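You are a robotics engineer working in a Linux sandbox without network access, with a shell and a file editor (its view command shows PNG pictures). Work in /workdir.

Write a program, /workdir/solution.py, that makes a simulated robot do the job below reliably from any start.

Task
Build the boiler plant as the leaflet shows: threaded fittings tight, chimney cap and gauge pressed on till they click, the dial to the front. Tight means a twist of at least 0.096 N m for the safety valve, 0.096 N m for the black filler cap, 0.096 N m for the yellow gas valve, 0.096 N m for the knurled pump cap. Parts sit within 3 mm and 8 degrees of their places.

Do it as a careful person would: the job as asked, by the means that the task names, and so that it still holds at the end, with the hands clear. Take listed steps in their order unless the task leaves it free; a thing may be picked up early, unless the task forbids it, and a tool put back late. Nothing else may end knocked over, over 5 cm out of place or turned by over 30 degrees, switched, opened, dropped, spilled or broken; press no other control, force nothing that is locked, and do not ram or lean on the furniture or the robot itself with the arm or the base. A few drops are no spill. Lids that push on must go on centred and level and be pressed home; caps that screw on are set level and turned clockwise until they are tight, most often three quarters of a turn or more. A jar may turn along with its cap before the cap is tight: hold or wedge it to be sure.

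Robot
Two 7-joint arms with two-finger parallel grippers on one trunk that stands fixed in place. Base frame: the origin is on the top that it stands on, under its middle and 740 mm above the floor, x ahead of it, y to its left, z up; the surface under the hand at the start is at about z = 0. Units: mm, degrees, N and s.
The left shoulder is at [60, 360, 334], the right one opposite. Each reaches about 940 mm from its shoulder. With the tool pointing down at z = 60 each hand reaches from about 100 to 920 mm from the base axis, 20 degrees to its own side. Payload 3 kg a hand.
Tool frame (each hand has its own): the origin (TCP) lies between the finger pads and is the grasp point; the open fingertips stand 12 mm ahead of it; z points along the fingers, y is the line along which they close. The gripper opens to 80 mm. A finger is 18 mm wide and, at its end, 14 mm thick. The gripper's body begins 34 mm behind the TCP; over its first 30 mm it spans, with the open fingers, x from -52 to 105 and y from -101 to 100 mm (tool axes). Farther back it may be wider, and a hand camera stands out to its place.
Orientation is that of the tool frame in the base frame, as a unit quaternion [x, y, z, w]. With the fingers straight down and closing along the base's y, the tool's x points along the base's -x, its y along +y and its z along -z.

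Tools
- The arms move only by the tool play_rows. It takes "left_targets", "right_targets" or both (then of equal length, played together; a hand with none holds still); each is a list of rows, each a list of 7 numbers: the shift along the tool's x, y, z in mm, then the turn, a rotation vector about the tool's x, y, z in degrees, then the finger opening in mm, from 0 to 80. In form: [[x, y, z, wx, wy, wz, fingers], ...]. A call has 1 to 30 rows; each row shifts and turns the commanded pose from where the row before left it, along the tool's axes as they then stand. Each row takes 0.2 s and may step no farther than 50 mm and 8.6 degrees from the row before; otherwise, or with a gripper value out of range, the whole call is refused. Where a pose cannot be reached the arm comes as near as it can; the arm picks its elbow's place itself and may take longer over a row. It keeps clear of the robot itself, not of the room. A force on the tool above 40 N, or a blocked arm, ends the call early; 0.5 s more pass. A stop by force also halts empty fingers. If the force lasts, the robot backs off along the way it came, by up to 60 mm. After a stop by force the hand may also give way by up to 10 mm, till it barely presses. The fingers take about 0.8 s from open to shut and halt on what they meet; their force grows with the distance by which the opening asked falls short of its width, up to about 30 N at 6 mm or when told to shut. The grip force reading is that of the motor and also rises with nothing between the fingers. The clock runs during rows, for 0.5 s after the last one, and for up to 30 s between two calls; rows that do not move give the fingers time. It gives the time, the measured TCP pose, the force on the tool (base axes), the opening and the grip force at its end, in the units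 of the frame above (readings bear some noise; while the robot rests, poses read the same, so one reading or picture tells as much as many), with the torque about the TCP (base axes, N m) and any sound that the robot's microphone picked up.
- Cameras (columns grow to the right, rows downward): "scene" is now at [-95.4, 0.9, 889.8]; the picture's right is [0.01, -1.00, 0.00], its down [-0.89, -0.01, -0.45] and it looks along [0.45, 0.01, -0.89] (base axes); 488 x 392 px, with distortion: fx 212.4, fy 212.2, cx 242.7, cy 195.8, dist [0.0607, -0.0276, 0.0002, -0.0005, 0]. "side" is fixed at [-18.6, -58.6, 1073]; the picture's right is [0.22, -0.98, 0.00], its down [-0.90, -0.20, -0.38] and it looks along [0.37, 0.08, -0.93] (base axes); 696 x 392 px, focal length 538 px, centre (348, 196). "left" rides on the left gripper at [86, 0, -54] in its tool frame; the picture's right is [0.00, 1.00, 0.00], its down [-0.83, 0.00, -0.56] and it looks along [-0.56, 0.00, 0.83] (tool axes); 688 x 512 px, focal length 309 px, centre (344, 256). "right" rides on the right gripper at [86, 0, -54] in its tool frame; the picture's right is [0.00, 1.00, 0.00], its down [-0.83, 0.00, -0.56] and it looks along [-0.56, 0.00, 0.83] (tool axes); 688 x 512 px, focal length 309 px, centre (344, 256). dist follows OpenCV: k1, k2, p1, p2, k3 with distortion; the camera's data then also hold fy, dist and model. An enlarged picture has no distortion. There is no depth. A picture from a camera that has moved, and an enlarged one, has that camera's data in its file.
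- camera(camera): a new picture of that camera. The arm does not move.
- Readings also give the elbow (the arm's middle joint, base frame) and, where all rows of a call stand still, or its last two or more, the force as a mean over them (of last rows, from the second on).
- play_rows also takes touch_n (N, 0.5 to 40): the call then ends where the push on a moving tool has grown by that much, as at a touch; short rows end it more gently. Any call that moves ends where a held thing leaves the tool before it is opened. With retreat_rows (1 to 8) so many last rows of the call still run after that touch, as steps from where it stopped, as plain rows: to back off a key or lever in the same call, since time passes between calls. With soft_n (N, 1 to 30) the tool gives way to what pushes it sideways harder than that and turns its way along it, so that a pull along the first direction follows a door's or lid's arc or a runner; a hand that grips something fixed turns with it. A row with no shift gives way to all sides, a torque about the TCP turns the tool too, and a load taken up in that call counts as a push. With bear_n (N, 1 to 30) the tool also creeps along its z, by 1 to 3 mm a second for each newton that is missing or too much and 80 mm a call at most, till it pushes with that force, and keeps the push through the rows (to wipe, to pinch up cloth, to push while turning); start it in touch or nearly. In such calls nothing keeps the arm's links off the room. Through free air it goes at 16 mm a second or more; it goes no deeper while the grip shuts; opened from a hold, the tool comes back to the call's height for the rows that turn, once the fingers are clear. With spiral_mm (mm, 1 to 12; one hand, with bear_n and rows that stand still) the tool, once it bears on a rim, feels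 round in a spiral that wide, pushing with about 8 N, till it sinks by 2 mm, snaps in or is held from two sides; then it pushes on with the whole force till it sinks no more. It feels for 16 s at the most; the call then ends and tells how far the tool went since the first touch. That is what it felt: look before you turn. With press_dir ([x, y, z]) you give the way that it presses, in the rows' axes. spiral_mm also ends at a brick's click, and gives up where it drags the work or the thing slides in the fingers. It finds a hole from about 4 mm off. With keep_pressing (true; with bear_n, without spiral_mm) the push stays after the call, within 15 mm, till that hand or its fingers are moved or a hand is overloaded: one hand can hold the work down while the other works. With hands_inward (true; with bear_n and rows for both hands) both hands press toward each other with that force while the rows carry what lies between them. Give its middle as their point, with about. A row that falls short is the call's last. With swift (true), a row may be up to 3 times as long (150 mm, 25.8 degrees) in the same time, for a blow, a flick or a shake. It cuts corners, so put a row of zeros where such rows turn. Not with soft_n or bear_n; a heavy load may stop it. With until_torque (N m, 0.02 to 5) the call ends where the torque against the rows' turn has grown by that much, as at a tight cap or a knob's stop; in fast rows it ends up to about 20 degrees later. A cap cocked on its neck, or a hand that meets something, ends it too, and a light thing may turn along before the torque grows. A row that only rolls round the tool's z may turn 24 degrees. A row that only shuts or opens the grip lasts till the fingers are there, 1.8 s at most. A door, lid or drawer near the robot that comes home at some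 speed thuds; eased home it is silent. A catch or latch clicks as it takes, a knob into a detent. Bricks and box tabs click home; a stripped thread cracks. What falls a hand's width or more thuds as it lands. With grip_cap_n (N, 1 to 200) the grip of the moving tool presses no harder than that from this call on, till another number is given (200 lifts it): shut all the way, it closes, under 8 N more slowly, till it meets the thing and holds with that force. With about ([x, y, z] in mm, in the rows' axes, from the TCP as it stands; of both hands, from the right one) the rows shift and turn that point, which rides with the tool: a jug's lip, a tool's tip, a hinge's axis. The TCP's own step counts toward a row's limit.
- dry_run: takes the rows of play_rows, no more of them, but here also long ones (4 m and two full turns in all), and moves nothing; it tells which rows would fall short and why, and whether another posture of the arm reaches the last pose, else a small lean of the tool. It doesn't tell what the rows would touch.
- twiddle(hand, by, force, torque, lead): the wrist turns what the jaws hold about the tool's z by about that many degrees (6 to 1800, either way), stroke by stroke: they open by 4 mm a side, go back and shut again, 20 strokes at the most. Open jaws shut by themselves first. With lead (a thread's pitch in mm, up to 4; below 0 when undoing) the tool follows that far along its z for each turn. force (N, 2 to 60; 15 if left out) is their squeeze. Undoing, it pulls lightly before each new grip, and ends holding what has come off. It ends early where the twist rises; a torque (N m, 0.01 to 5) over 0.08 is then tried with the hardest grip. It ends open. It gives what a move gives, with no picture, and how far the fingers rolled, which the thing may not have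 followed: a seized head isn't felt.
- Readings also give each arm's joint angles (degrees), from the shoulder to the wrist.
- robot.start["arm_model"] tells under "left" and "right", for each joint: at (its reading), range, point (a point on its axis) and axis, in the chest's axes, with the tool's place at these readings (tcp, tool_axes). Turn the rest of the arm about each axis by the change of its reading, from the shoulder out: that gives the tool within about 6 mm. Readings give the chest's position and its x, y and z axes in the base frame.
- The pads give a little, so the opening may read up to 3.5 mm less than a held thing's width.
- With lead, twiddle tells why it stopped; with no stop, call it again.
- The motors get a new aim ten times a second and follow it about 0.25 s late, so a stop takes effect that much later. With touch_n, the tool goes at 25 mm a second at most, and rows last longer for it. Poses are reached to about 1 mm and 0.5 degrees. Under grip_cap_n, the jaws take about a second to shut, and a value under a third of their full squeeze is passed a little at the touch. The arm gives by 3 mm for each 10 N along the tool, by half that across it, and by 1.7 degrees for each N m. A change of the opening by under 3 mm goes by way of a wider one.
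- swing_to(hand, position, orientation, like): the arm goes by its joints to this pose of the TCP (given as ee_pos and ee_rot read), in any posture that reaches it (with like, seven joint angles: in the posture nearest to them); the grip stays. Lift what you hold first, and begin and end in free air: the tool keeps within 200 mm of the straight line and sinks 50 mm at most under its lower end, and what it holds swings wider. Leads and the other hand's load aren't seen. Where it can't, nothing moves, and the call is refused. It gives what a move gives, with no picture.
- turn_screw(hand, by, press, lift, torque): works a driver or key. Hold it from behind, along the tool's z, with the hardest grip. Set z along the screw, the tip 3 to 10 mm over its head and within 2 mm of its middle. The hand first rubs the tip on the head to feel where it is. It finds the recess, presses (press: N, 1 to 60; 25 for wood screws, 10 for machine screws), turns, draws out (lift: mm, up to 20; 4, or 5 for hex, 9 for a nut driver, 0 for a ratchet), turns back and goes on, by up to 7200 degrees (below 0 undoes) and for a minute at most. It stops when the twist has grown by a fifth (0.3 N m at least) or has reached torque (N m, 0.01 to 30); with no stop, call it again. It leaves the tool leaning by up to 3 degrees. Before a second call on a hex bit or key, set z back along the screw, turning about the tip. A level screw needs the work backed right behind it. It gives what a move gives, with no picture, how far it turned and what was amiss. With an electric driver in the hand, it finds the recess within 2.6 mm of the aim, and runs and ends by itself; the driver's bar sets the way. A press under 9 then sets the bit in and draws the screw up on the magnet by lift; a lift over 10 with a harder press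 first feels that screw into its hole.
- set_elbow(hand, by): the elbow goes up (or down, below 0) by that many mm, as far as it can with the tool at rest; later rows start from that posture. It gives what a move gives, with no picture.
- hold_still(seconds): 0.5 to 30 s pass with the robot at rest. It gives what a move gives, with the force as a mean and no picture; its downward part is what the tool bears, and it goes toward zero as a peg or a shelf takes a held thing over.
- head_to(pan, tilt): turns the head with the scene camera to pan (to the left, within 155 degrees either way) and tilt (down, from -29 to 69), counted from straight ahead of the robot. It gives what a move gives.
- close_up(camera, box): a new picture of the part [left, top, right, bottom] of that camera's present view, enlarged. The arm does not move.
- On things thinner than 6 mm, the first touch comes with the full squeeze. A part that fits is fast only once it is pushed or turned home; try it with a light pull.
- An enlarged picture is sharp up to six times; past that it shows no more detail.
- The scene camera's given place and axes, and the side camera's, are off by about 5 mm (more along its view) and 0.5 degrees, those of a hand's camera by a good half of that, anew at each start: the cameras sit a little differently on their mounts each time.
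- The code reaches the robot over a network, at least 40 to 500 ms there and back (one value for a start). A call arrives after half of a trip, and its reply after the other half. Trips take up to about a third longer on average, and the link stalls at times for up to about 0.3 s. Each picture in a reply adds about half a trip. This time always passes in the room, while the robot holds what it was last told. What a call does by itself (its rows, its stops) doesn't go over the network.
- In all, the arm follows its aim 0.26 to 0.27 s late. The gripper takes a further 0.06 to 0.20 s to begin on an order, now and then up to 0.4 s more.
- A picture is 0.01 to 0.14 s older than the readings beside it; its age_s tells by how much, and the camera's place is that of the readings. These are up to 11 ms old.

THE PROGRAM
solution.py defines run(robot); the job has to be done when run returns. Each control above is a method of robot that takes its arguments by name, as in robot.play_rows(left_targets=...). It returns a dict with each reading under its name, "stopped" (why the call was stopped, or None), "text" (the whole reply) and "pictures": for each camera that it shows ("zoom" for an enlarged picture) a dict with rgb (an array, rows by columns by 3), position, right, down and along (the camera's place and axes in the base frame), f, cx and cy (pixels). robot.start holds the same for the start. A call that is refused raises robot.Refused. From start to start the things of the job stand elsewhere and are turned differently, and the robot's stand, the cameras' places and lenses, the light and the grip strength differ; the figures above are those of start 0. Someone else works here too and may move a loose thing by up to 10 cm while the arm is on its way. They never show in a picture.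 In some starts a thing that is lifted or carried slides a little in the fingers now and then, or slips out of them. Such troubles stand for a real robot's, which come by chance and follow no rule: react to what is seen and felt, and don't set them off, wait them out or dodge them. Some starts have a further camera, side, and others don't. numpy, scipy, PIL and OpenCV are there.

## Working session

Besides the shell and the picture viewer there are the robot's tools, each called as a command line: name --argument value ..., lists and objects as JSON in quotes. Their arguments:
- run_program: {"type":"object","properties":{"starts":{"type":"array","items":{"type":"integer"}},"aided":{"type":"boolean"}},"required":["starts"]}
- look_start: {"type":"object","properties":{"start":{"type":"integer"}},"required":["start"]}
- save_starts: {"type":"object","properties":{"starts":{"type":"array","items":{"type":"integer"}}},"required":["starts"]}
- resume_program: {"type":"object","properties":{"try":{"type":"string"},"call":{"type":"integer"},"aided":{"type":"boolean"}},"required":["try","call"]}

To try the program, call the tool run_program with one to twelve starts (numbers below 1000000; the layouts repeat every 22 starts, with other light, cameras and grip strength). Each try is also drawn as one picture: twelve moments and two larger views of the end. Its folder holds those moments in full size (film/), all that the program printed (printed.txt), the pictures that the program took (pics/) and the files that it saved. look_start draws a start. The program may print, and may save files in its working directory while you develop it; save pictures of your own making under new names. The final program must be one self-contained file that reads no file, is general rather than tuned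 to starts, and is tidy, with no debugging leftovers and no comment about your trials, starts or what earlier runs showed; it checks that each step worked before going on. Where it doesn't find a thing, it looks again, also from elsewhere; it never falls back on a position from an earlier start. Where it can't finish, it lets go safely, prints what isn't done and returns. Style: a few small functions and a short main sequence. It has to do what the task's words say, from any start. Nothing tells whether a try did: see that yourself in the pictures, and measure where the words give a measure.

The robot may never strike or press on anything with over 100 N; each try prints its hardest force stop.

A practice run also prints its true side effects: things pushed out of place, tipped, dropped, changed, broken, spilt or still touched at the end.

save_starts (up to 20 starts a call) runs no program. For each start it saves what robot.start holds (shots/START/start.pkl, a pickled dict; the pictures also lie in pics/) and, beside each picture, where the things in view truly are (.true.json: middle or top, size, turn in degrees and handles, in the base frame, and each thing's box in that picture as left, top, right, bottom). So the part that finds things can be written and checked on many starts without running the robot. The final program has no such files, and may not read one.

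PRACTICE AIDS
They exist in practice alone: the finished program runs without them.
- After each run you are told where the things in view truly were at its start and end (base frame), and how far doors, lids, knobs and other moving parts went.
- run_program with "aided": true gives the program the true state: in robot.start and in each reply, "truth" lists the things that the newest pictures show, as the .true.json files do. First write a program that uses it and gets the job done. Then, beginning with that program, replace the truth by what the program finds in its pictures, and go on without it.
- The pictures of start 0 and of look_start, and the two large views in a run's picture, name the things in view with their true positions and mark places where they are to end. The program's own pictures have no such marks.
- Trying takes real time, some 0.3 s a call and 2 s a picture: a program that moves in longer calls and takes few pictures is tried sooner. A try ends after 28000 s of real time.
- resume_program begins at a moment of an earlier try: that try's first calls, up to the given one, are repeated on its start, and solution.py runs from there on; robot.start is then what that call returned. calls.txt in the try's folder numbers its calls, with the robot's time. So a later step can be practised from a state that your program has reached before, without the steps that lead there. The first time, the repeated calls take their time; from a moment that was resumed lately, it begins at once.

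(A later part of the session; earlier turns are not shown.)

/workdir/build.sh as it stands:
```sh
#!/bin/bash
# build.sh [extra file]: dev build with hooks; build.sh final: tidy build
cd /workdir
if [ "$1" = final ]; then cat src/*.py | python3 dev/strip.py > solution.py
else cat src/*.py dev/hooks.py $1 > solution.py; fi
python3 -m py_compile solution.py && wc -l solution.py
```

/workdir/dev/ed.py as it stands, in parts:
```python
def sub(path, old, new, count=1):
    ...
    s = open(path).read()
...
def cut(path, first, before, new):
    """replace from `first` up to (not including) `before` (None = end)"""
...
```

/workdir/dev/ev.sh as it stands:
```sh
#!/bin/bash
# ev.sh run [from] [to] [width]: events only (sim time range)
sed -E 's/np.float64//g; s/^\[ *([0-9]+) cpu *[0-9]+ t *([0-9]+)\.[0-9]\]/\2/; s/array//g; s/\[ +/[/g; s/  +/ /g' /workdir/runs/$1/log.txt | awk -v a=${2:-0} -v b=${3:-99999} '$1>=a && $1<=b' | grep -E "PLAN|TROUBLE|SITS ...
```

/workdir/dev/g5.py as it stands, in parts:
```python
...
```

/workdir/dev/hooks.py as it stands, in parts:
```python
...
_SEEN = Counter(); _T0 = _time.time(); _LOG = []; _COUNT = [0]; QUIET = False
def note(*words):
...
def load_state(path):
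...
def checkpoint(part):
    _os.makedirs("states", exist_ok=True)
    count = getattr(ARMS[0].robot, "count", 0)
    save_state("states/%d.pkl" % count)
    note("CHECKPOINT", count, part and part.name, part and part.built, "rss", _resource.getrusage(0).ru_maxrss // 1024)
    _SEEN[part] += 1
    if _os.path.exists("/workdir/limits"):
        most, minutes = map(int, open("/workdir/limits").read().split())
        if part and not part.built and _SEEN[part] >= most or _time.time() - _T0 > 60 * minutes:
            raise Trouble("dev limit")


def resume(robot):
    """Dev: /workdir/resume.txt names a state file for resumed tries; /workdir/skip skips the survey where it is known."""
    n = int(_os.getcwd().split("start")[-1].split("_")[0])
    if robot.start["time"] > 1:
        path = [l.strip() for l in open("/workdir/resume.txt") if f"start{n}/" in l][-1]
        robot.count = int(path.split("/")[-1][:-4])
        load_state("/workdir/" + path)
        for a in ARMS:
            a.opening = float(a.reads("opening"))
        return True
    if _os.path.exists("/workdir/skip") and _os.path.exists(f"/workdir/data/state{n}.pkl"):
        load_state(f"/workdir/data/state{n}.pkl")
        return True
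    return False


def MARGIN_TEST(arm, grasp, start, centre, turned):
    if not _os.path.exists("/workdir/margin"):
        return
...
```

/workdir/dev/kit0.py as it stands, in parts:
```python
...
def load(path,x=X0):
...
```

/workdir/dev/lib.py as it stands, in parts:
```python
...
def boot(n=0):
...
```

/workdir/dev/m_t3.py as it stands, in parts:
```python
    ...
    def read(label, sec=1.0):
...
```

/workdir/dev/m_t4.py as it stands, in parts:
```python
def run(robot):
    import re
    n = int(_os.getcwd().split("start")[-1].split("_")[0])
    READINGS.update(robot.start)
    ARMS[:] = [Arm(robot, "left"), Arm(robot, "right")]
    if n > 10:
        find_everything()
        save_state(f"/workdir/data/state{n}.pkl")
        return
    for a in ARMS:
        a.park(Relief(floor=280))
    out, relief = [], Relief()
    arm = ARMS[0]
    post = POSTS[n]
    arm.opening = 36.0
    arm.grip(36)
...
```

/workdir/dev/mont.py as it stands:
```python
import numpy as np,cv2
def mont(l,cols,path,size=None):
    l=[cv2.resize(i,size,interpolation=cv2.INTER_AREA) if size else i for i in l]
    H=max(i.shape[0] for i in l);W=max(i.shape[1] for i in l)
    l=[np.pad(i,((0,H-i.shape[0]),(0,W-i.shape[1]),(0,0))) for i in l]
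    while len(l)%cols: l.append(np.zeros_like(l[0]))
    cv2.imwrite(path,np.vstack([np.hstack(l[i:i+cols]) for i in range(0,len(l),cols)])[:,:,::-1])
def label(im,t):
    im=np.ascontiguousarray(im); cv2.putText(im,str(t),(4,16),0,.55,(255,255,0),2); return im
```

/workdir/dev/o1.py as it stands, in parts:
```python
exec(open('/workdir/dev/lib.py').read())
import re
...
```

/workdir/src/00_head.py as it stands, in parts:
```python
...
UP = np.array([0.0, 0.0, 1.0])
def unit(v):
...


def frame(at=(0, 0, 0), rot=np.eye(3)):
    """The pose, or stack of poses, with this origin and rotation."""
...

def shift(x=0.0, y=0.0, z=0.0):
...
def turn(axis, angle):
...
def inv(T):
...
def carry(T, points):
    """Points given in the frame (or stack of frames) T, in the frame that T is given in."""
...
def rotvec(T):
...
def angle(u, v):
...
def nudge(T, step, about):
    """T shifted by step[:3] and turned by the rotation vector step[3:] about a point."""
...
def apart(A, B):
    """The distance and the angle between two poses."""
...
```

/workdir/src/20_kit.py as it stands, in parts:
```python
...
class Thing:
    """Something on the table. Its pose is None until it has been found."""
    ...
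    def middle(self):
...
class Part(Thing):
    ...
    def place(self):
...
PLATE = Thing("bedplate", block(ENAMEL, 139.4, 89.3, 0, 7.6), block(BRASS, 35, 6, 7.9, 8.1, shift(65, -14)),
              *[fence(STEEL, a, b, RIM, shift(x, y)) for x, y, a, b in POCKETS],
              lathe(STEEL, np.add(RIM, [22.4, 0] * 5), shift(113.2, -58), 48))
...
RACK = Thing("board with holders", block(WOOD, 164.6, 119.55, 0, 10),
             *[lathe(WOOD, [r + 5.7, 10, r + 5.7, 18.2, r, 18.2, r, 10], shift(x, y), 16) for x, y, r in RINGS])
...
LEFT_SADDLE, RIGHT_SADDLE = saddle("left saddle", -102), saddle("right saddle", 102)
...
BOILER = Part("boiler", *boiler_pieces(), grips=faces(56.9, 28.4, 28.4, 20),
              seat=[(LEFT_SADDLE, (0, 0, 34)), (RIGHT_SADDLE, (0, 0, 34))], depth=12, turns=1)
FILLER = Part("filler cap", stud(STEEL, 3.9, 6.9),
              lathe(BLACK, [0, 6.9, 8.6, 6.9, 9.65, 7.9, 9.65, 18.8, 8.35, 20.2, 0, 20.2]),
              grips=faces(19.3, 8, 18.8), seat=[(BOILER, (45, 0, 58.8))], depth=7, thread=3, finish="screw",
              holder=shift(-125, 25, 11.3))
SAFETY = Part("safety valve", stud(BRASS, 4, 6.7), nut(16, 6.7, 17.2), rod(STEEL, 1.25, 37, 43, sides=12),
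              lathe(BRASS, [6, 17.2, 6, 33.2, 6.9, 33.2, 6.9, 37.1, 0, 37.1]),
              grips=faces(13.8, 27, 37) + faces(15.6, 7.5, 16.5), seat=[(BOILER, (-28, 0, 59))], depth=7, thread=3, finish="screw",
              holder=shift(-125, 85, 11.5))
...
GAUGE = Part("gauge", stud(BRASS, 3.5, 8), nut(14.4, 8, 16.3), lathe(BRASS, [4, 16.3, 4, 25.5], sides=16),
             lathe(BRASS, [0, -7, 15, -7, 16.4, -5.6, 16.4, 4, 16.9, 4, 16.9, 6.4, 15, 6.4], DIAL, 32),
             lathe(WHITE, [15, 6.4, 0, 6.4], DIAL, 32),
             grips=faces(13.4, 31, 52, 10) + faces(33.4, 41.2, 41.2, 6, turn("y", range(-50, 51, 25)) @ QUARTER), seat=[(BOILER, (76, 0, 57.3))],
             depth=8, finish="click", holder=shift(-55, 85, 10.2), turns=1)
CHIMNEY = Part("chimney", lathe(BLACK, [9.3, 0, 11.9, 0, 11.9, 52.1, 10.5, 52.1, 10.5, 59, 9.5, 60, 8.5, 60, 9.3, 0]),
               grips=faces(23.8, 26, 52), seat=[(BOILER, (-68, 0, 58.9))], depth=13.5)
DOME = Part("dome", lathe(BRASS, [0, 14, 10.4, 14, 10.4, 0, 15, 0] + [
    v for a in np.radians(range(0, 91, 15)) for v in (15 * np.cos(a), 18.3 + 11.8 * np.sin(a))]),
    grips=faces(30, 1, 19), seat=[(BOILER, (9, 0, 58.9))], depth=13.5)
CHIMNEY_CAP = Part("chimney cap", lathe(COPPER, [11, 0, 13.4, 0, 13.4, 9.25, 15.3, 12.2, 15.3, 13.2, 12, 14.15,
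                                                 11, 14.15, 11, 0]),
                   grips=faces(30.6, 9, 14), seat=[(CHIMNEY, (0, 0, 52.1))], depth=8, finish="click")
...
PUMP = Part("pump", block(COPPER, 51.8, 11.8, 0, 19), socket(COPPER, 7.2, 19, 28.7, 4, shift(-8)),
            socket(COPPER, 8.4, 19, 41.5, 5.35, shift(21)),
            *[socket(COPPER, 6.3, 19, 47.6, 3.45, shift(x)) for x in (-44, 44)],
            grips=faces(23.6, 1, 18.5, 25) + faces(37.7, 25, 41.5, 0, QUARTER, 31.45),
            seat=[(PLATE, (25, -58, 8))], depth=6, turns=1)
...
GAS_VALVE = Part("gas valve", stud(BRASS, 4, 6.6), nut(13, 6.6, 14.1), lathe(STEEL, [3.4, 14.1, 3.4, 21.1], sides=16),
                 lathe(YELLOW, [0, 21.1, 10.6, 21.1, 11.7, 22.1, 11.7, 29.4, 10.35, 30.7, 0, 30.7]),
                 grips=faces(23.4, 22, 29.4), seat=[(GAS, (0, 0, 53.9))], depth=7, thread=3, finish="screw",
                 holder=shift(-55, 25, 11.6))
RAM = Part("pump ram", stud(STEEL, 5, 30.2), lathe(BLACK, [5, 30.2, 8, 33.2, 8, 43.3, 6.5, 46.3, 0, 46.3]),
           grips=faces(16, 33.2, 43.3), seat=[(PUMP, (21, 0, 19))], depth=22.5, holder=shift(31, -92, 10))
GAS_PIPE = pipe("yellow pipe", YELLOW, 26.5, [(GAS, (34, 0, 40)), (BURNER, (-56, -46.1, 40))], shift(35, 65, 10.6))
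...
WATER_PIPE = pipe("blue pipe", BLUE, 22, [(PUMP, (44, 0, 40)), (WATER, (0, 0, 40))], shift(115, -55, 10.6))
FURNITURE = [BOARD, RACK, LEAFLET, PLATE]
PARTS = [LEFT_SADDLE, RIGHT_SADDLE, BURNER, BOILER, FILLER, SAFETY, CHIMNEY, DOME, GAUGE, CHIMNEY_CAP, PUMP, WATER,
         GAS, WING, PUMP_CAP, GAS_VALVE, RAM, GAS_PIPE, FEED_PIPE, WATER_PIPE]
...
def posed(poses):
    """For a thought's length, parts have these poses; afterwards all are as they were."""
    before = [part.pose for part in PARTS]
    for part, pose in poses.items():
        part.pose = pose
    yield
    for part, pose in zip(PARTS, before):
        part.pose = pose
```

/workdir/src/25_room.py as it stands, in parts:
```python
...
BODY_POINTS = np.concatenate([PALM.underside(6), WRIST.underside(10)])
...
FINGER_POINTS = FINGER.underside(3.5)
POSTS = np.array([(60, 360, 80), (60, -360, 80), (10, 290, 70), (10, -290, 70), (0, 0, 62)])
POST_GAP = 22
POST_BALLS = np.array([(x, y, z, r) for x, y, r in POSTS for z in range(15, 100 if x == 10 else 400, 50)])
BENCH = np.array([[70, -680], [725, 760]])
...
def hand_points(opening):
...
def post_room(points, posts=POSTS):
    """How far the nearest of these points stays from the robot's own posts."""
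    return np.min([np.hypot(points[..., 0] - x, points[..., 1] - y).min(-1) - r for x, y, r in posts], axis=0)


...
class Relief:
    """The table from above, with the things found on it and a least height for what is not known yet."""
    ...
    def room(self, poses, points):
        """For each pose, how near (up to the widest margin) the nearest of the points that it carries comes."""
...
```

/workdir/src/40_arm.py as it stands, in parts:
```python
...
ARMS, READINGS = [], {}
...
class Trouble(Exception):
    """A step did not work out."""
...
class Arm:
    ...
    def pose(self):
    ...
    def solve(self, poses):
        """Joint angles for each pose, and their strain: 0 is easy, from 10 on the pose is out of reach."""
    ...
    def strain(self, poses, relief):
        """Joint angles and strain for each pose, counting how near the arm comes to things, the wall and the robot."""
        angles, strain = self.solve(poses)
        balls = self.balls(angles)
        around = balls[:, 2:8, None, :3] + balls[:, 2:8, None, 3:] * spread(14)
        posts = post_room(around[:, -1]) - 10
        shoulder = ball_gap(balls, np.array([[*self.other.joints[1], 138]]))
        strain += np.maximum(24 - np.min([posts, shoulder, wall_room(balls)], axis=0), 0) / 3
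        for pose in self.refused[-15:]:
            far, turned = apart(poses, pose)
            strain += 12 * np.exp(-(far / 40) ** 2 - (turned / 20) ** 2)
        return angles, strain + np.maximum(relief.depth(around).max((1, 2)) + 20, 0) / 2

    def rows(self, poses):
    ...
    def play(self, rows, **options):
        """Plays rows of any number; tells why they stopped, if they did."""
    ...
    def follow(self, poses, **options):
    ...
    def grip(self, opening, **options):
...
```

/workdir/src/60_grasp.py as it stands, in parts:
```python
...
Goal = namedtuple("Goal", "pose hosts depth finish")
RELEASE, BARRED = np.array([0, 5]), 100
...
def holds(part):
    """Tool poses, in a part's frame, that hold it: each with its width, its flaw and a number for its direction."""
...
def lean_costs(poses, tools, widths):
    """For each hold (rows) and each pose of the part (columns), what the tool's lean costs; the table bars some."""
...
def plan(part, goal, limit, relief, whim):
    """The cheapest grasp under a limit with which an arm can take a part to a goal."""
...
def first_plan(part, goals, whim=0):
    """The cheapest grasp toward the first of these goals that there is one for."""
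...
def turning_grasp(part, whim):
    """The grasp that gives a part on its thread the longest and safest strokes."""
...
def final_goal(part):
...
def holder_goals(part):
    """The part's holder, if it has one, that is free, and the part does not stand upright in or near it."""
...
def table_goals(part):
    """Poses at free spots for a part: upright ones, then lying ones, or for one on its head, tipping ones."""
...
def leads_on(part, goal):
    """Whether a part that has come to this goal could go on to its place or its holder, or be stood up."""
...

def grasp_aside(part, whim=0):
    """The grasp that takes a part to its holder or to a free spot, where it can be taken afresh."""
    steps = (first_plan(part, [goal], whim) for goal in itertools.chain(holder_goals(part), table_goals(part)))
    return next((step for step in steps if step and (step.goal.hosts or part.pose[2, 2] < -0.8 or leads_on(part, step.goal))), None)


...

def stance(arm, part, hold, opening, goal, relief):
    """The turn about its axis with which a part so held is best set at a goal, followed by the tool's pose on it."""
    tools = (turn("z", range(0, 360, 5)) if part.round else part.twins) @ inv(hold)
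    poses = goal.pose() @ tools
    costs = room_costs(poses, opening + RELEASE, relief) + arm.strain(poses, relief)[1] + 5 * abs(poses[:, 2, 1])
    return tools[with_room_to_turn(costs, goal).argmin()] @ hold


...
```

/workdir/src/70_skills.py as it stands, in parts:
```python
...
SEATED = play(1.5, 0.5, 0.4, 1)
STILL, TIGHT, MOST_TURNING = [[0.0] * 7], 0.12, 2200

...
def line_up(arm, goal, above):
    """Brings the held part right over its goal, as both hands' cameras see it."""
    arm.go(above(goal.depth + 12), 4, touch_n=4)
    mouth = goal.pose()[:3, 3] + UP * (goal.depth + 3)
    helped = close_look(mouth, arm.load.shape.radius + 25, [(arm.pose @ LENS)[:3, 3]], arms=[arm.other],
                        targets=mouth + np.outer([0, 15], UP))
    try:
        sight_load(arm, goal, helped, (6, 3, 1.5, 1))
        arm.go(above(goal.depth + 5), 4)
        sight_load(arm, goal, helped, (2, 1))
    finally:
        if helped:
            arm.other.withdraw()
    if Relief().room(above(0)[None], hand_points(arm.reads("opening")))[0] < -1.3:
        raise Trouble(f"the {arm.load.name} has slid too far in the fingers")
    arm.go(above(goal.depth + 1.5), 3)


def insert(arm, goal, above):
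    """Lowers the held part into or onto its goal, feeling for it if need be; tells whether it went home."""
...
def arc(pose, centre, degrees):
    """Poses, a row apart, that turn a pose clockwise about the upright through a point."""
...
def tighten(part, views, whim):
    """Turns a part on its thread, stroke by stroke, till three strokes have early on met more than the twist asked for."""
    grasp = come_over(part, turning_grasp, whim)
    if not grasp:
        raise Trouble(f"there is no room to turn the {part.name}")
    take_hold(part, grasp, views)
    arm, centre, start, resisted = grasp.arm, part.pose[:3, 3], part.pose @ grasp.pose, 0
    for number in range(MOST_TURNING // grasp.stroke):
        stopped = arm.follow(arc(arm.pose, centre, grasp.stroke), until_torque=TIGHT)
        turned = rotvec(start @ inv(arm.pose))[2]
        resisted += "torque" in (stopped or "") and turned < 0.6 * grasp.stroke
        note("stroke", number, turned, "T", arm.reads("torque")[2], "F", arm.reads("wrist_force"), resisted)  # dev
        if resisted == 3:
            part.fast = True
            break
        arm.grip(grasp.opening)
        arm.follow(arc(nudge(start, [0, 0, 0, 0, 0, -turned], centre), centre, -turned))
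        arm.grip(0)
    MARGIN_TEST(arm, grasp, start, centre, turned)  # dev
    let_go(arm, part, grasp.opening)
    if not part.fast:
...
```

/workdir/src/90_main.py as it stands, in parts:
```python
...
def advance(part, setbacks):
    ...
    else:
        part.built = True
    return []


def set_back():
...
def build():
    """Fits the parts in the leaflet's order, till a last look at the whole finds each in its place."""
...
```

```bash
cd /workdir && cat dev/ed.py && python3 - <<'E'
import sys; sys.path.insert(0,'dev')
from ed import *
sub('src/25_room.py','''POSTS = np.array([(60, 360, 80), (60, -360, 80), (10, 290, 70), (10, -290, 70), (0, 0, 62)])
POST_GAP = 22
''','''POSTS = np.array([(67, 355, 73), (67, -355, 73), (10, 290, 70), (10, -290, 70), (0, 0, 62)])
POST_GAP = 20
''')
sub('src/25_room.py','''    """How far the nearest of these points stays from the robot's own posts."""
    return np.min([np.hypot(points[..., 0] - x, points[..., 1] - y).min(-1) - r for x, y, r in posts], axis=0)''',
'''    """How far the nearest of these points stays from the robot's own posts, which are widest a little over the table."""
    wider = np.interp(points[..., 2], [25, 28, 50, 80], [-10, 4, 4, 0])
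    return np.min([(np.hypot(points[..., 0] - x, points[..., 1] - y) - wider).min(-1) - r for x, y, r in posts], axis=0)''')
E
cat > dev/g1.py <<'E'
# kinematic rehearsal of the build on surveyed layouts
exec(open('/workdir/dev/lib.py').read())
boot(0); QUIET=True
LOG=[]
def look_at(*a,**k): return []
def check_plant(): pass
def checkpoint(p): pass
def sits(part,views): return all(h is PLATE or h.built for h in part.hosts) and apart(frame(part.pose[:3,3]),frame(part.place[:3,3]))[0]<6 and part.pose[2,2]>.99
def show(g,part):
    W=g.pose; T=part.pose@W; kind='T' if not g.goal.hosts else 'H' if g.goal.hosts==[RACK] else ''
    return '%s%s:%.0f%s'%(part.name.replace(' ','_'),kind and '>'+kind,g.cost,g.arm.side[0])
def move(part,views,choose_grasp,whim):
    g=None
    for more in range(0,8,3):
        g=choose_grasp(part,whim+more//3)
        break
    if not g: LOG.append('NOGRASP-'+part.name.replace(' ','_')); return None
    if g.cost>10 or g.goal.hosts!=part.hosts: LOG.append(show(g,part))
    tw=stance(g.arm,part,inv(g.pose),g.width,g.goal,Relief([part]))
    part.pose=g.goal.pose()@tw
    part.fast=part.finish=='click' and g.goal.hosts==part.hosts
    MOVES[0]+=1
    return g
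def tighten(part,views,whim):
    g=turning_grasp(part,whim)
    if not g: LOG.append('NOTURN-'+part.name); raise Trouble('x')
    LOG.append('(%s %d/%.0f)'%(part.name[:3],g.stroke,g.cost)); part.fast=True; part.pose=part.place
for n in map(int,sys.argv[1:]):
    load_state(f'data/state{n}.pkl'); LOG.clear(); MOVES=[0]; t=time.process_time()
    try: build()
    except Trouble as e: LOG.append('FAILED '+str(e))
    out=[k+('x%d'%len(list(g)) if 0 else '') for k,g in itertools.groupby(LOG)]
    print(n,'moves',MOVES[0],'cpu %.0f'%(time.process_time()-t),' '.join(out),flush=True)
E
cat > dev/f1.py <<'E'
# survey states against the truth
exec(open('/workdir/dev/lib.py').read())
boot(0)
for n in map(int,sys.argv[1:]):
    load_state(f'data/state{n}.pkl'); out=[]
    for f in glob.glob(f'/workdir/shots/{n%22}/pics/*.true.json'):
        for t in json.load(open(f))['things']:
            d=sorted((np.linalg.norm(th.middle-t['centre']),th.name) for th in FURNITURE+PARTS)[0]
            if d[0]>4: out.append('%s %s -> %s %.0f'%(t['name'],t['centre'],d[1],d[0]))
    print(n,BENCH.ravel(),sorted(set(out)))
    print('   lying:',[(p.name,int(angle(p.pose[:3,2],UP))) for p in PARTS if p.pose[2,2]<.95])
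E
export OMP_NUM_THREADS=1 OPENBLAS_NUM_THREADS=1; python3 dev/f1.py 11 12 13 14 16 17; (timeout 550 python3 dev/g1.py 0 1 2 3 4 5 6 7 8 9 > tmp/g1a.txt 2>&1 &  timeout 550 python3 dev/g1.py 10 11 12 13 14 15 16 17 18 19 > tmp/g1b.txt 2>&1; wait); cat tmp/g1a.txt tmp/g1b.txt
```

```text
def sub(path, old, new, count=1):
    path = "/workdir/src/" + path if "/" not in path else path
    s = open(path).read()
    assert old in s, (path, old)
    open(path, "w").write(s.replace(old, new, count))
def cut(path, first, before, new):
    """replace from `first` up to (not including) `before` (None = end)"""
    path = "/workdir/src/" + path if "/" not in path else path
    s = open(path).read()
    i = s.index(first); j = s.index(before, i + 1) if before else len(s)
    open(path, "w").write(s[:i] + new + s[j:])
11 [  70 -680  710  530] []
   lying: [('filler cap', 89)]
12 [  70 -680  660  530] []
   lying: [('chimney cap', 143), ('blue pipe', 97)]
13 [  70 -680  715  630] []
   lying: [('white pipe', 90)]
14 [  70 -680  710  580] []
   lying: []
16 [  70 -680  715  580] []
   lying: []
17 [  70 -680  715  580] []
   lying: [('dome', 18), ('yellow pipe', 110)]
0 moves 23 cpu 69 gas_valve>H:5l yellow_pipe>T:22r white_pipe>H:6l left_saddle:13l (fil 105/7) (saf 111/4) chimney_cap:14l wing_valve:14l pump_cap:11l (pum 18/18) (gas 75/6) blue_pipe:13l
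1 moves 25 cpu 64 dome>T:5l wing_valve>H:12l gas_valve>T:5l white_pipe>H:16r filler_cap>T:12l filler_cap:14l (fil 105/7) (saf 111/4) dome:13r gauge:19r chimney_cap:18r wing_valve:12l pump_cap:11l (pum 18/18) (gas 108/5)
2 moves 23 cpu 61 gas_valve>H:7l yellow_pipe>H:3r white_pipe>H:4l left_saddle:13r right_saddle:14l burner:11l boiler:24l filler_cap:11l (fil 102/7) (saf 111/4) chimney_cap:16l wing_valve:11r pump_cap:10l (pum 18/18) (gas 111/6)
3 moves 22 cpu 69 burner:12l (fil 105/7) (saf 111/4) chimney_cap:14r wing_valve>T:21r wing_valve>T:27l wing_valve:11r pump_cap:11r (pum 18/18) (gas 108/5)
10 moves 21 cpu 541 safety_valve>H:4l left_saddle:11l (fil 105/7) (saf 111/4) chimney_cap:11l wing_valve:11r pump_cap:11l (pum 21/17) (gas 78/6) white_pipe>H:8l NOGRASP-blue_pipe FAILED the blue pipe could not be fitted
```

```bash
cd /workdir && export OMP_NUM_THREADS=1 OPENBLAS_NUM_THREADS=1; pgrep -af g1.py; cat dev/g6.py; grep -n "POSTS\b.*=\|POST_GAP =" src/25_room.py; (timeout 200 python3 dev/g5.py 0 1 2 3 4 5 6 7 8 9 > tmp/g5a.txt 2>&1 &  timeout 200 python3 dev/g5.py 10 11 12 13 14 15 16 17 18 19 > tmp/g5b.txt 2>&1; wait); cat tmp/g5a.txt tmp/g5b.txt
```

```text
exec(open('/workdir/dev/lib.py').read())
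boot(0)
print(ARMS[1].low, ARMS[1].high)
def breakdown(n,part,alone=True,top=6):
    load_state(f'data/state{n}.pkl')
    if angle(part.pose[:3,2],UP)<4: part.pose=frame(part.middle)@turn('z',rotvec(part.pose)[2])@frame(-part.shape.middle)
    with posed({p:None for p in PARTS if p is not part and alone}):
        relief=Relief([part])
        twins=turn("z", np.degrees(np.arctan2(part.pose[2, 1], part.pose[2, 0])) * part.round) @ part.twins
        widths,flaws,kinds,tools=holds(part); poses=part.pose@twins
        lean=lean_costs(poses,tools,widths); k,t=np.nonzero(lean<BARRED); T=poses[t]@tools[k]
        print(n,part.name,len(tools),'holds',len(k),'poses')
        rc=np.array([room_costs(T[i:i+1],[widths[k[i]]+7],relief)[0] for i in range(len(T))])
        pr=np.array([post_room(carry(T[i],hand_points(widths[k[i]]+7))) for i in range(len(T))])
        rr=np.array([relief.room(T[i:i+1],hand_points(widths[k[i]]+7))[0] for i in range(len(T))])
        for arm in ARMS:
            ang,s0=arm.solve(T); _,s=arm.strain(T,relief)
            tot=s+np.minimum(rc,12)+flaws[k]+lean[k,t]
            for i in np.argsort(tot)[:top]: print(' ',arm.side[0],'tot %.1f ik %.1f strain %.1f room %.1f post %.1f rel %.1f flaw %.1f lean %.0f'%(tot[i],s0[i],s[i],rc[i],pr[i]+80,rr[i],flaws[k[i]],angle(T[i,:3,2],-UP)),ang[i].round())
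if __name__=='__main__':
    breakdown(4,DOME); breakdown(10,WATER_PIPE); breakdown(2,LEFT_SADDLE,top=4)
14:POSTS = np.array([(67, 355, 73), (67, -355, 73), (10, 290, 70), (10, -290, 70), (0, 0, 62)])
15:POST_GAP = 20
16:POST_BALLS = np.array([(x, y, z, r) for x, y, r in POSTS for z in range(15, 100 if x == 10 else 400, 50)])
2 left saddle [174. 346.  24.] r 124 t0 table 18.1 l w60/76 lean55/55 0.9s
3 wing valve [ 605. -410.    3.] r 558 t88 table 20.9 r w12/28 lean3/7 0.1s
4 dome [ 173. -367.   15.] r 124 t1 NONE 3.2s
4 pump [163. 237.  27.] r 161 t26 table 20.9 l w38/54 lean39/65 0.8s
5 gas tank [166. 474.  35.] r 158 t15 table 13.1 l w46/62 lean54/60 0.3s
10 white pipe [ 182. -263.   21.] r 164 t0 table 14.9 l w11/27 lean25/25 3.9s
10 blue pipe [ 193. -335.    7.] r 145 t92 NONE 3.8s
12 pump [177. 450.  25.] r 162 t1 table 25.4 l w24/40 lean50/50 1.1s
12 pump ram [ 131. -456.   23.] r 136 t0 table 13.2 r w16/32 lean55/55 0.7s
12 yellow pipe [101. -11.  21.] r 363 t0 NONE 14.9s
```

```bash
cd /workdir && export OMP_NUM_THREADS=1 OPENBLAS_NUM_THREADS=1; cat > dev/g6.py <<'E'
exec(open('/workdir/dev/lib.py').read())
boot(0)
def breakdown(n,part,alone=True,top=5):
    load_state(f'data/state{n}.pkl')
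    if angle(part.pose[:3,2],UP)<4: part.pose=frame(part.middle)@turn('z',rotvec(part.pose)[2])@frame(-part.shape.middle)
    with posed({p:None for p in PARTS if p is not part and alone}):
        relief=Relief([part])
        twins=turn("z", np.degrees(np.arctan2(part.pose[2, 1], part.pose[2, 0])) * part.round) @ part.twins
        widths,flaws,kinds,tools=holds(part); poses=part.pose@twins
        lean=lean_costs(poses,tools,widths); k,t=np.nonzero(lean<BARRED); T=poses[t]@tools[k]
        print(n,part.name,len(tools),'holds',len(k),'poses', part.middle, part.pose[:3,0], part.pose[:3,2])
        pr=np.array([post_room(carry(T[i],hand_points(widths[k[i]]+7)))-POST_GAP for i in range(len(T))])
        keep=np.argsort(-pr)[:300]; T,k,t,pr=T[keep],k[keep],t[keep],pr[keep]
        rr=np.array([relief.room(T[i:i+1],hand_points(widths[k[i]]+7))[0] for i in range(len(T))])
        for arm in ARMS:
            ang,s0=arm.solve(T); _,s=arm.strain(T,relief)
            tot=s+flaws[k]+lean[k,t]+np.maximum(3-pr,0)*3+np.maximum(2-rr,0)*10
            for i in np.argsort(tot)[:top]: print(' ',arm.side[0],'tot %.1f ik %.1f strain %.1f post %.1f rel %.1f flaw %.1f w %.0f lean %.0f'%(tot[i],s0[i],s[i],pr[i],rr[i],flaws[k[i]],widths[k[i]],angle(T[i,:3,2],-UP)),T[i,:3,3].round(),T[i,:3,0].round(1),ang[i].round())
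if __name__=='__main__':
    print(ARMS[1].low, ARMS[1].high)
    breakdown(4,DOME); breakdown(10,WATER_PIPE); breakdown(12,GAS_PIPE)
E
timeout 300 python3 dev/g6.py
```

```text
[-164.  -99. -164.    6. -164.  -33. -209.] [164.  99. 164. 174. 164. 179. 119.]
4 dome 2610 holds 14088 poses [ 173.01 -367.1    15.03] [ 1.   -0.01  0.  ] [0. 0. 1.]
  l tot 30.8 ik 0.1 strain 1.1 post -3.0 rel 3.2 flaw 10.2 w 30 lean 30 [ 182. -367.   22.] [ 0.9 -0.  -0.5] [  70.   66.    8.   61.   24.   65. -120.]
  l tot 35.3 ik 0.1 strain 1.1 post -4.0 rel 1.4 flaw 6.0 w 30 lean 30 [ 181. -367.   20.] [ 0.9 -0.  -0.5] [  70.   66.    8.   61.   24.   64. -120.]
  l tot 35.9 ik 1.5 strain 3.7 post -3.8 rel 3.2 flaw 10.2 w 30 lean 30 [ 182. -370.   22.] [ 0.8 -0.2 -0.5] [  72.   76.    6.   41.   19.   80. -128.]
  l tot 42.3 ik 0.1 strain 0.5 post -2.3 rel 0.4 flaw 8.8 w 30 lean 30 [ 183. -367.   19.] [ 0.9 -0.  -0.5] [  70.   66.    8.   61.   24.   65. -120.]
  l tot 47.7 ik 1.9 strain 3.4 post -3.1 rel 0.4 flaw 8.8 w 30 lean 30 [ 183. -370.   19.] [ 0.8 -0.2 -0.5] [  72.   77.    6.   40.   19.   80. -128.]
  r tot 69.4 ik 2.5 strain 2.5 post -1.3 rel -2.3 flaw 7.4 w 30 lean 55 [ 177. -367.   27.] [-0.6  0.   0.8] [ -2.  19.  -0. 165.  -1.  51.   0.]
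  r tot 71.8 ik 2.6 strain 2.6 post -2.1 rel -2.3 flaw 7.4 w 30 lean 55 [ 177. -368.   27.] [-0.6  0.2  0.8] [-11.  19.   1. 165.   6.  51.  -0.]
  r tot 80.9 ik 2.4 strain 2.4 post -0.1 rel -4.0 flaw 6.1 w 30 lean 55 [ 178. -367.   26.] [-0.6  0.   0.8] [ -2.  19.  -0. 165.  -1.  51.   0.]
  r tot 83.3 ik 2.4 strain 2.4 post -0.9 rel -4.0 flaw 6.1 w 30 lean 55 [ 178. -368.   26.] [-0.6  0.2  0.8] [-11.  19.   1. 165.   6.  51.  -0.]
  r tot 93.9 ik 2.2 strain 2.2 post 1.0 rel -5.6 flaw 6.2 w 30 lean 55 [ 179. -367.   24.] [-0.6  0.   0.8] [ -2.  20.  -0. 165.  -1.  51.   0.]
10 blue pipe 21006 holds 270 poses [ 193.11 -334.63    7.04] [-0.74 -0.67 -0.  ] [-0.67  0.74 -0.03]
  l tot 33.7 ik 0.1 strain 0.1 post -2.9 rel 1.1 flaw 5.7 w 12 lean 25 [ 188. -318.   17.] [ 0.7  0.6 -0.4] [ 65.  49.  14.  99.  30.  22. -92.]
  l tot 33.7 ik 0.1 strain 0.1 post -2.9 rel 1.1 flaw 5.7 w 12 lean 25 [ 188. -318.   17.] [ 0.7  0.6 -0.4] [ 65.  49.  14.  99.  30.  22. -92.]
  l tot 43.0 ik 0.1 strain 0.1 post -8.7 rel 2.1 flaw 6.7 w 12 lean 20 [ 188. -319.   17.] [ 0.7  0.6 -0.3] [ 69.  49.  10.  99.  23.  24. -84.]
  l tot 43.0 ik 0.1 strain 0.1 post -8.7 rel 2.1 flaw 6.7 w 12 lean 20 [ 188. -319.   17.] [ 0.7  0.6 -0.3] [ 69.  49.  10.  99.  23.  24. -84.]
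  l tot 58.4 ik 0.2 strain 0.2 post 1.3 rel -2.4 flaw 7.1 w 12 lean 30 [ 187. -319.   17.] [ 0.7  0.6 -0.5] [  62.   50.   17.   99.   38.   22. -101.]
  r tot 96.2 ik 4.7 strain 4.7 post -10.0 rel -2.1 flaw 9.0 w 12 lean 45 [ 188. -319.   17.] [-0.5 -0.5  0.7] [ 31.  16.  -3. 169. -17.  40.   4.]
  r tot 96.2 ik 4.7 strain 4.7 post -10.0 rel -2.1 flaw 9.0 w 12 lean 45 [ 188. -319.   17.] [-0.5 -0.5  0.7] [ 31.  16.  -3. 169. -17.  40.   4.]
  r tot 124.3 ik 5.6 strain 5.6 post -19.1 rel -2.1 flaw 8.6 w 12 lean 45 [ 181. -325.   17.] [-0.5 -0.5  0.7] [ 30.  16.  -3. 171. -18.  39.   4.]
  r tot 124.3 ik 5.6 strain 5.6 post -19.1 rel -2.1 flaw 8.6 w 12 lean 45 [ 181. -325.   17.] [-0.5 -0.5  0.7] [ 30.  16.  -3. 171. -18.  39.   4.]
  r tot 137.3 ik 3.1 strain 3.1 post -3.9 rel -8.2 flaw 8.2 w 12 lean 50 [ 186. -320.   16.] [-0.5 -0.4  0.8] [ 31.  19.  -3. 166. -15.  45.   3.]
12 yellow pipe 28322 holds 17768 poses [101.2  -10.91  21.06] [-0.46  0.89  0.  ] [0. 0. 1.]
  l tot 7.1 ik 0.9 strain 0.9 post 4.2 rel 2.6 flaw 3.3 w 11 lean 50 [117. -33.  17.] [-0.6 -0.3  0.8] [ 59.  26.   8. 145.  84.  47.  13.]
  l tot 7.1 ik 0.7 strain 0.7 post 5.0 rel 2.1 flaw 5.5 w 11 lean 20 [123. -30.  16.] [ 0.8  0.4 -0.3] [  67.   22.   16.  148.   73.   14. -144.]
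  l tot 7.3 ik 0.8 strain 0.8 post 10.5 rel 2.8 flaw 5.0 w 11 lean 30 [121. -30.  18.] [ 0.8  0.4 -0.5] [  67.   22.   10.  147.   82.   26. -156.]
  l tot 7.5 ik 0.8 strain 0.8 post 8.1 rel 3.1 flaw 5.5 w 11 lean 25 [122. -30.  18.] [ 0.8  0.4 -0.4] [  68.   22.   12.  147.   79.   20. -151.]
  l tot 7.7 ik 0.9 strain 0.9 post 5.1 rel 3.6 flaw 3.8 w 11 lean 50 [118. -32.  18.] [-0.6 -0.3  0.8] [ 59.  26.   8. 145.  84.  47.  13.]
  r tot 6.4 ik 0.1 strain 0.1 post 4.2 rel 2.6 flaw 3.3 w 11 lean 50 [117. -33.  17.] [-0.6 -0.3  0.8] [ 62.  29.   4. 138.  32.  59.  11.]
  r tot 6.6 ik 0.1 strain 0.1 post 5.0 rel 2.1 flaw 5.5 w 11 lean 20 [123. -30.  16.] [ 0.8  0.4 -0.3] [  70.   18.    7.  154.   33.   24. -162.]
  r tot 6.6 ik 0.1 strain 0.1 post 10.5 rel 2.8 flaw 5.0 w 11 lean 30 [121. -30.  18.] [ 0.8  0.4 -0.5] [  67.   20.    6.  149.   33.   37. -165.]
  r tot 6.8 ik 0.1 strain 0.1 post 8.1 rel 3.1 flaw 5.5 w 11 lean 25 [122. -30.  18.] [ 0.8  0.4 -0.4] [  69.   19.    6.  152.   33.   31. -164.]
  r tot 6.9 ik 0.1 strain 0.1 post 5.1 rel 3.6 flaw 3.8 w 11 lean 50 [118. -32.  18.] [-0.6 -0.3  0.8] [ 62.  29.   4. 138.  32.  60.  11.]
```

look_start --start 12

```text
time: 0.0
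left_ee_pos: [577.4, 168.8, 263.9]
left_ee_rot: [0.0, 1.0, 0.0, 0.0]
left_wrist_force: [-0.3, 0.7, -0.8]
left_torque: [0.0, 0.0, 0.04]
left_opening: 79.8
left_grip_force: 0.0
left_joint angles: [13.6, 5.1, 6.7, 122.8, -0.7, 52.1, 20.8]
left_elbow: [165.2, 326.1, 644.8]
right_ee_pos: [502.4, -385.2, 243.1]
right_ee_rot: [0.0, 1.0, 0.0, 0.0]
right_wrist_force: [0.6, 0.3, -0.3]
right_torque: [0.02, -0.03, 0.05]
right_opening: 79.8
right_grip_force: 0.0
right_joint angles: [-4.8, -10.6, 1.6, 145.0, 0.4, 45.6, -3.6]
right_elbow: [86.3, -359.9, 657.7]
chest position: [0.1, -0.0, 334.0]
chest axes: [[1.0, 0.0, 0.0], [0.0, 1.0, 0.0], [0.0, 0.0, 1.0]]
head pan, tilt: [-2.3, 66.5]
pictures: runs/025_start12/pics/000_scene.png, runs/025_start12/pics/000_right.png, runs/025_start12/pics/000_left.png, runs/025_start12/pics/000_side.png
```

View /workdir/runs/025_start12/pics/000_side.png

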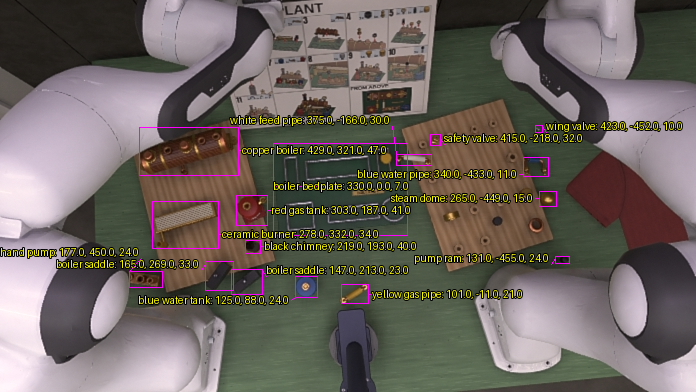

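```bash
cd /workdir && export OMP_NUM_THREADS=1 OPENBLAS_NUM_THREADS=1; python3 - <<'E'
import sys; sys.path.insert(0,'dev')
from ed import *
sub('40_arm.py','''        for pose in self.refused[-15:]:''','''        strain += np.maximum(POST_GAP - 5 - post_room(carry(poses, BODY_POINTS[::25])), 0) / 3
        for pose in self.refused[-15:]:''')
cut('60_grasp.py','def grasp_aside','def stance','''def can_take(part):
    return plan(part, Goal(lambda: part.pose, [], 0, None), 60, Relief([part]), 0)


def grasp_aside(part, whim=0):
    """The grasp that takes a part to its holder or to a free spot, where it can be taken afresh.

    A part too near a post is taken with the pads' edges: the grasp is chosen as if it lay a little farther out.
    """
    actual, from_posts = part.pose, part.middle[:2] - POSTS[:, :2]
    outward = unit(from_posts[np.linalg.norm(from_posts, axis=1).argmin()])
    for short in (0, 3, 5, 7) if post_room(part.middle[None]) < 85 else (0,):
        with posed({part: shift(*short * outward) @ actual}):
            goals = itertools.chain([] if short else holder_goals(part), table_goals(part)) if can_take(part) else []
            for step in filter(None, (first_plan(part, [goal], whim) for goal in goals)):
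                if step.goal.hosts or part.pose[2, 2] < -0.8 or leads_on(part, step.goal):
                    return step._replace(pose=inv(actual) @ part.pose @ step.pose)
    return None


def next_grasp(part, whim):
    return first_plan(part, [final_goal(part)], whim) or grasp_aside(part, whim)


''')
sub('20_kit.py','''    yield
    for part, pose in zip(PARTS, before):
        part.pose = pose''','''    try:
        yield
    finally:
        for part, pose in zip(PARTS, before):
            part.pose = pose''')
sub('70_skills.py','''turned < 0.6 * grasp.stroke''','''turned < max(0.6 * grasp.stroke, 25)''')
sub('70_skills.py','''        arm.grip(grasp.opening)
        arm.follow(arc(nudge(start, [0, 0, 0, 0, 0, -turned], centre), centre, -turned))
        arm.grip(0)
    MARGIN''','''        back = arm.rows(arc(nudge(start, [0, 0, 0, 0, 0, -turned], centre), centre, -turned))
        arm.play([[*row[:6], grasp.opening] for row in STILL + back] + STILL)
    MARGIN''')
sub('90_main.py','''        part.built = True
    return []''','''        part.built = True
        for arm in ARMS:
            arm.refused.clear()
    return []''')
E
cat > dev/g7.py <<'E'
exec(open('/workdir/dev/g5.py').read().split("if __name__")[0])
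for n,part in ((4,DOME),(10,WATER_PIPE),(12,GAS_PIPE),(2,LEFT_SADDLE),(12,PUMP),(12,RAM),(15,SAFETY),(11,WATER_PIPE),(13,GAS_PIPE)):
    load_state(f'data/state{n}.pkl')
    with posed({p:None for p in PARTS if p is not part}):
        for p in PARTS[:PARTS.index(part)]: p.pose=p.place
        t=time.process_time(); g=next_grasp(part,0)
        print(n,part.name,show(g,part),g and (part.pose@g.pose)[:3,3],part.middle,'%.1fs'%(time.process_time()-t),flush=True)
E
timeout 500 python3 dev/g7.py
```

```text
4 dome table 22.8 l w30/46 lean29/30 [ 185.63 -369.69   19.48] [ 173.01 -367.1    15.03] 7.7s
10 blue pipe table 16.5 l w12/19 lean25/25 [ 191.17 -317.89   16.63] [ 193.11 -334.63    7.04] 3.6s
12 yellow pipe table 14.2 r w11/27 lean25/25 [121.61 -30.25  16.35] [101.2  -10.91  21.06] 5.0s
2 left saddle final 11.4 r w60/76 lean35/35 [184.35 348.43  33.3 ] [173.52 346.26  23.64] 1.4s
12 pump table 25.6 l w24/40 lean55/55 [182.61 474.08  28.02] [177.23 450.35  25.07] 1.5s
12 pump ram final 14.4 r w16/32 lean55/55 [ 131.35 -455.81   40.64] [ 131.18 -455.77   23.4 ] 0.7s
15 safety valve final 11.3 l w14/30 lean47/25 [ 193.38 -333.43   23.2 ] [ 183.69 -335.34   12.95] 1.0s
11 blue pipe final 17.0 r w12/19 lean60/60 [ 192.49 -364.32   39.48] [ 191.53 -363.12   20.96] 0.6s
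13 yellow pipe final 4.8 r w12/28 lean5/5 [157.56  -0.03  36.59] [157.57  -0.1   21.11] 0.3s
```

```bash
cd /workdir && export OMP_NUM_THREADS=1 OPENBLAS_NUM_THREADS=1; python3 - <<'E'
import sys; sys.path.insert(0,'dev')
from ed import *
cut('dev/hooks.py','    _SEEN[part] += 1','def resume','''    _SEEN[part] += 1
    if part is BOILER and part.built and _os.path.exists("/workdir/omit") and not _SEEN["omitted"]:
        _SEEN["omitted"] = 1
        n = int(_os.getcwd().split("start")[-1].split("_")[0]) % 22
        omit = [p for p in (FILLER, SAFETY, CHIMNEY, DOME, GAUGE, CHIMNEY_CAP, GAS_VALVE) if (n, p) not in ((4, DOME), (15, SAFETY))]
        for p in omit:
            for tag in ("real", "ghost"):
                if tag == "ghost":
                    if p is GAS_VALVE:
                        continue
                    p.pose = p.place
                clone = Thing.__new__(Thing)
                clone.name, clone.shape, clone.pose, clone.twins = tag + p.name, p.shape, p.pose, p.twins
                FURNITURE.append(clone)
            PARTS.remove(p)
    if _os.path.exists("/workdir/limits"):
        most, minutes = map(int, open("/workdir/limits").read().split())
        if part and not part.built and _SEEN[part] > most or _time.time() - _T0 > 60 * minutes:
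            raise Trouble("dev limit")
        if part and not part.built and _SEEN[part] == most:
            note("GIVEUP", part.name)
            part.built = True


''')
sub('70_skills.py','0.12, 2200','0.12, 2600')
sub('dev/ev.sh','PLAN|TROUBLE','GIVEUP|PLAN|TROUBLE')
E
touch omit skip; echo "5 36" > limits; ./build.sh; cp -r src bak/src_0120
(nice -n 15 timeout 2400 python3 dev/g1.py 4 5 6 7 8 9 10 11 12 13 14 15 16 17 18 19 > tmp/g1a.txt 2>&1 &)
```

```text
2020 solution.py
```

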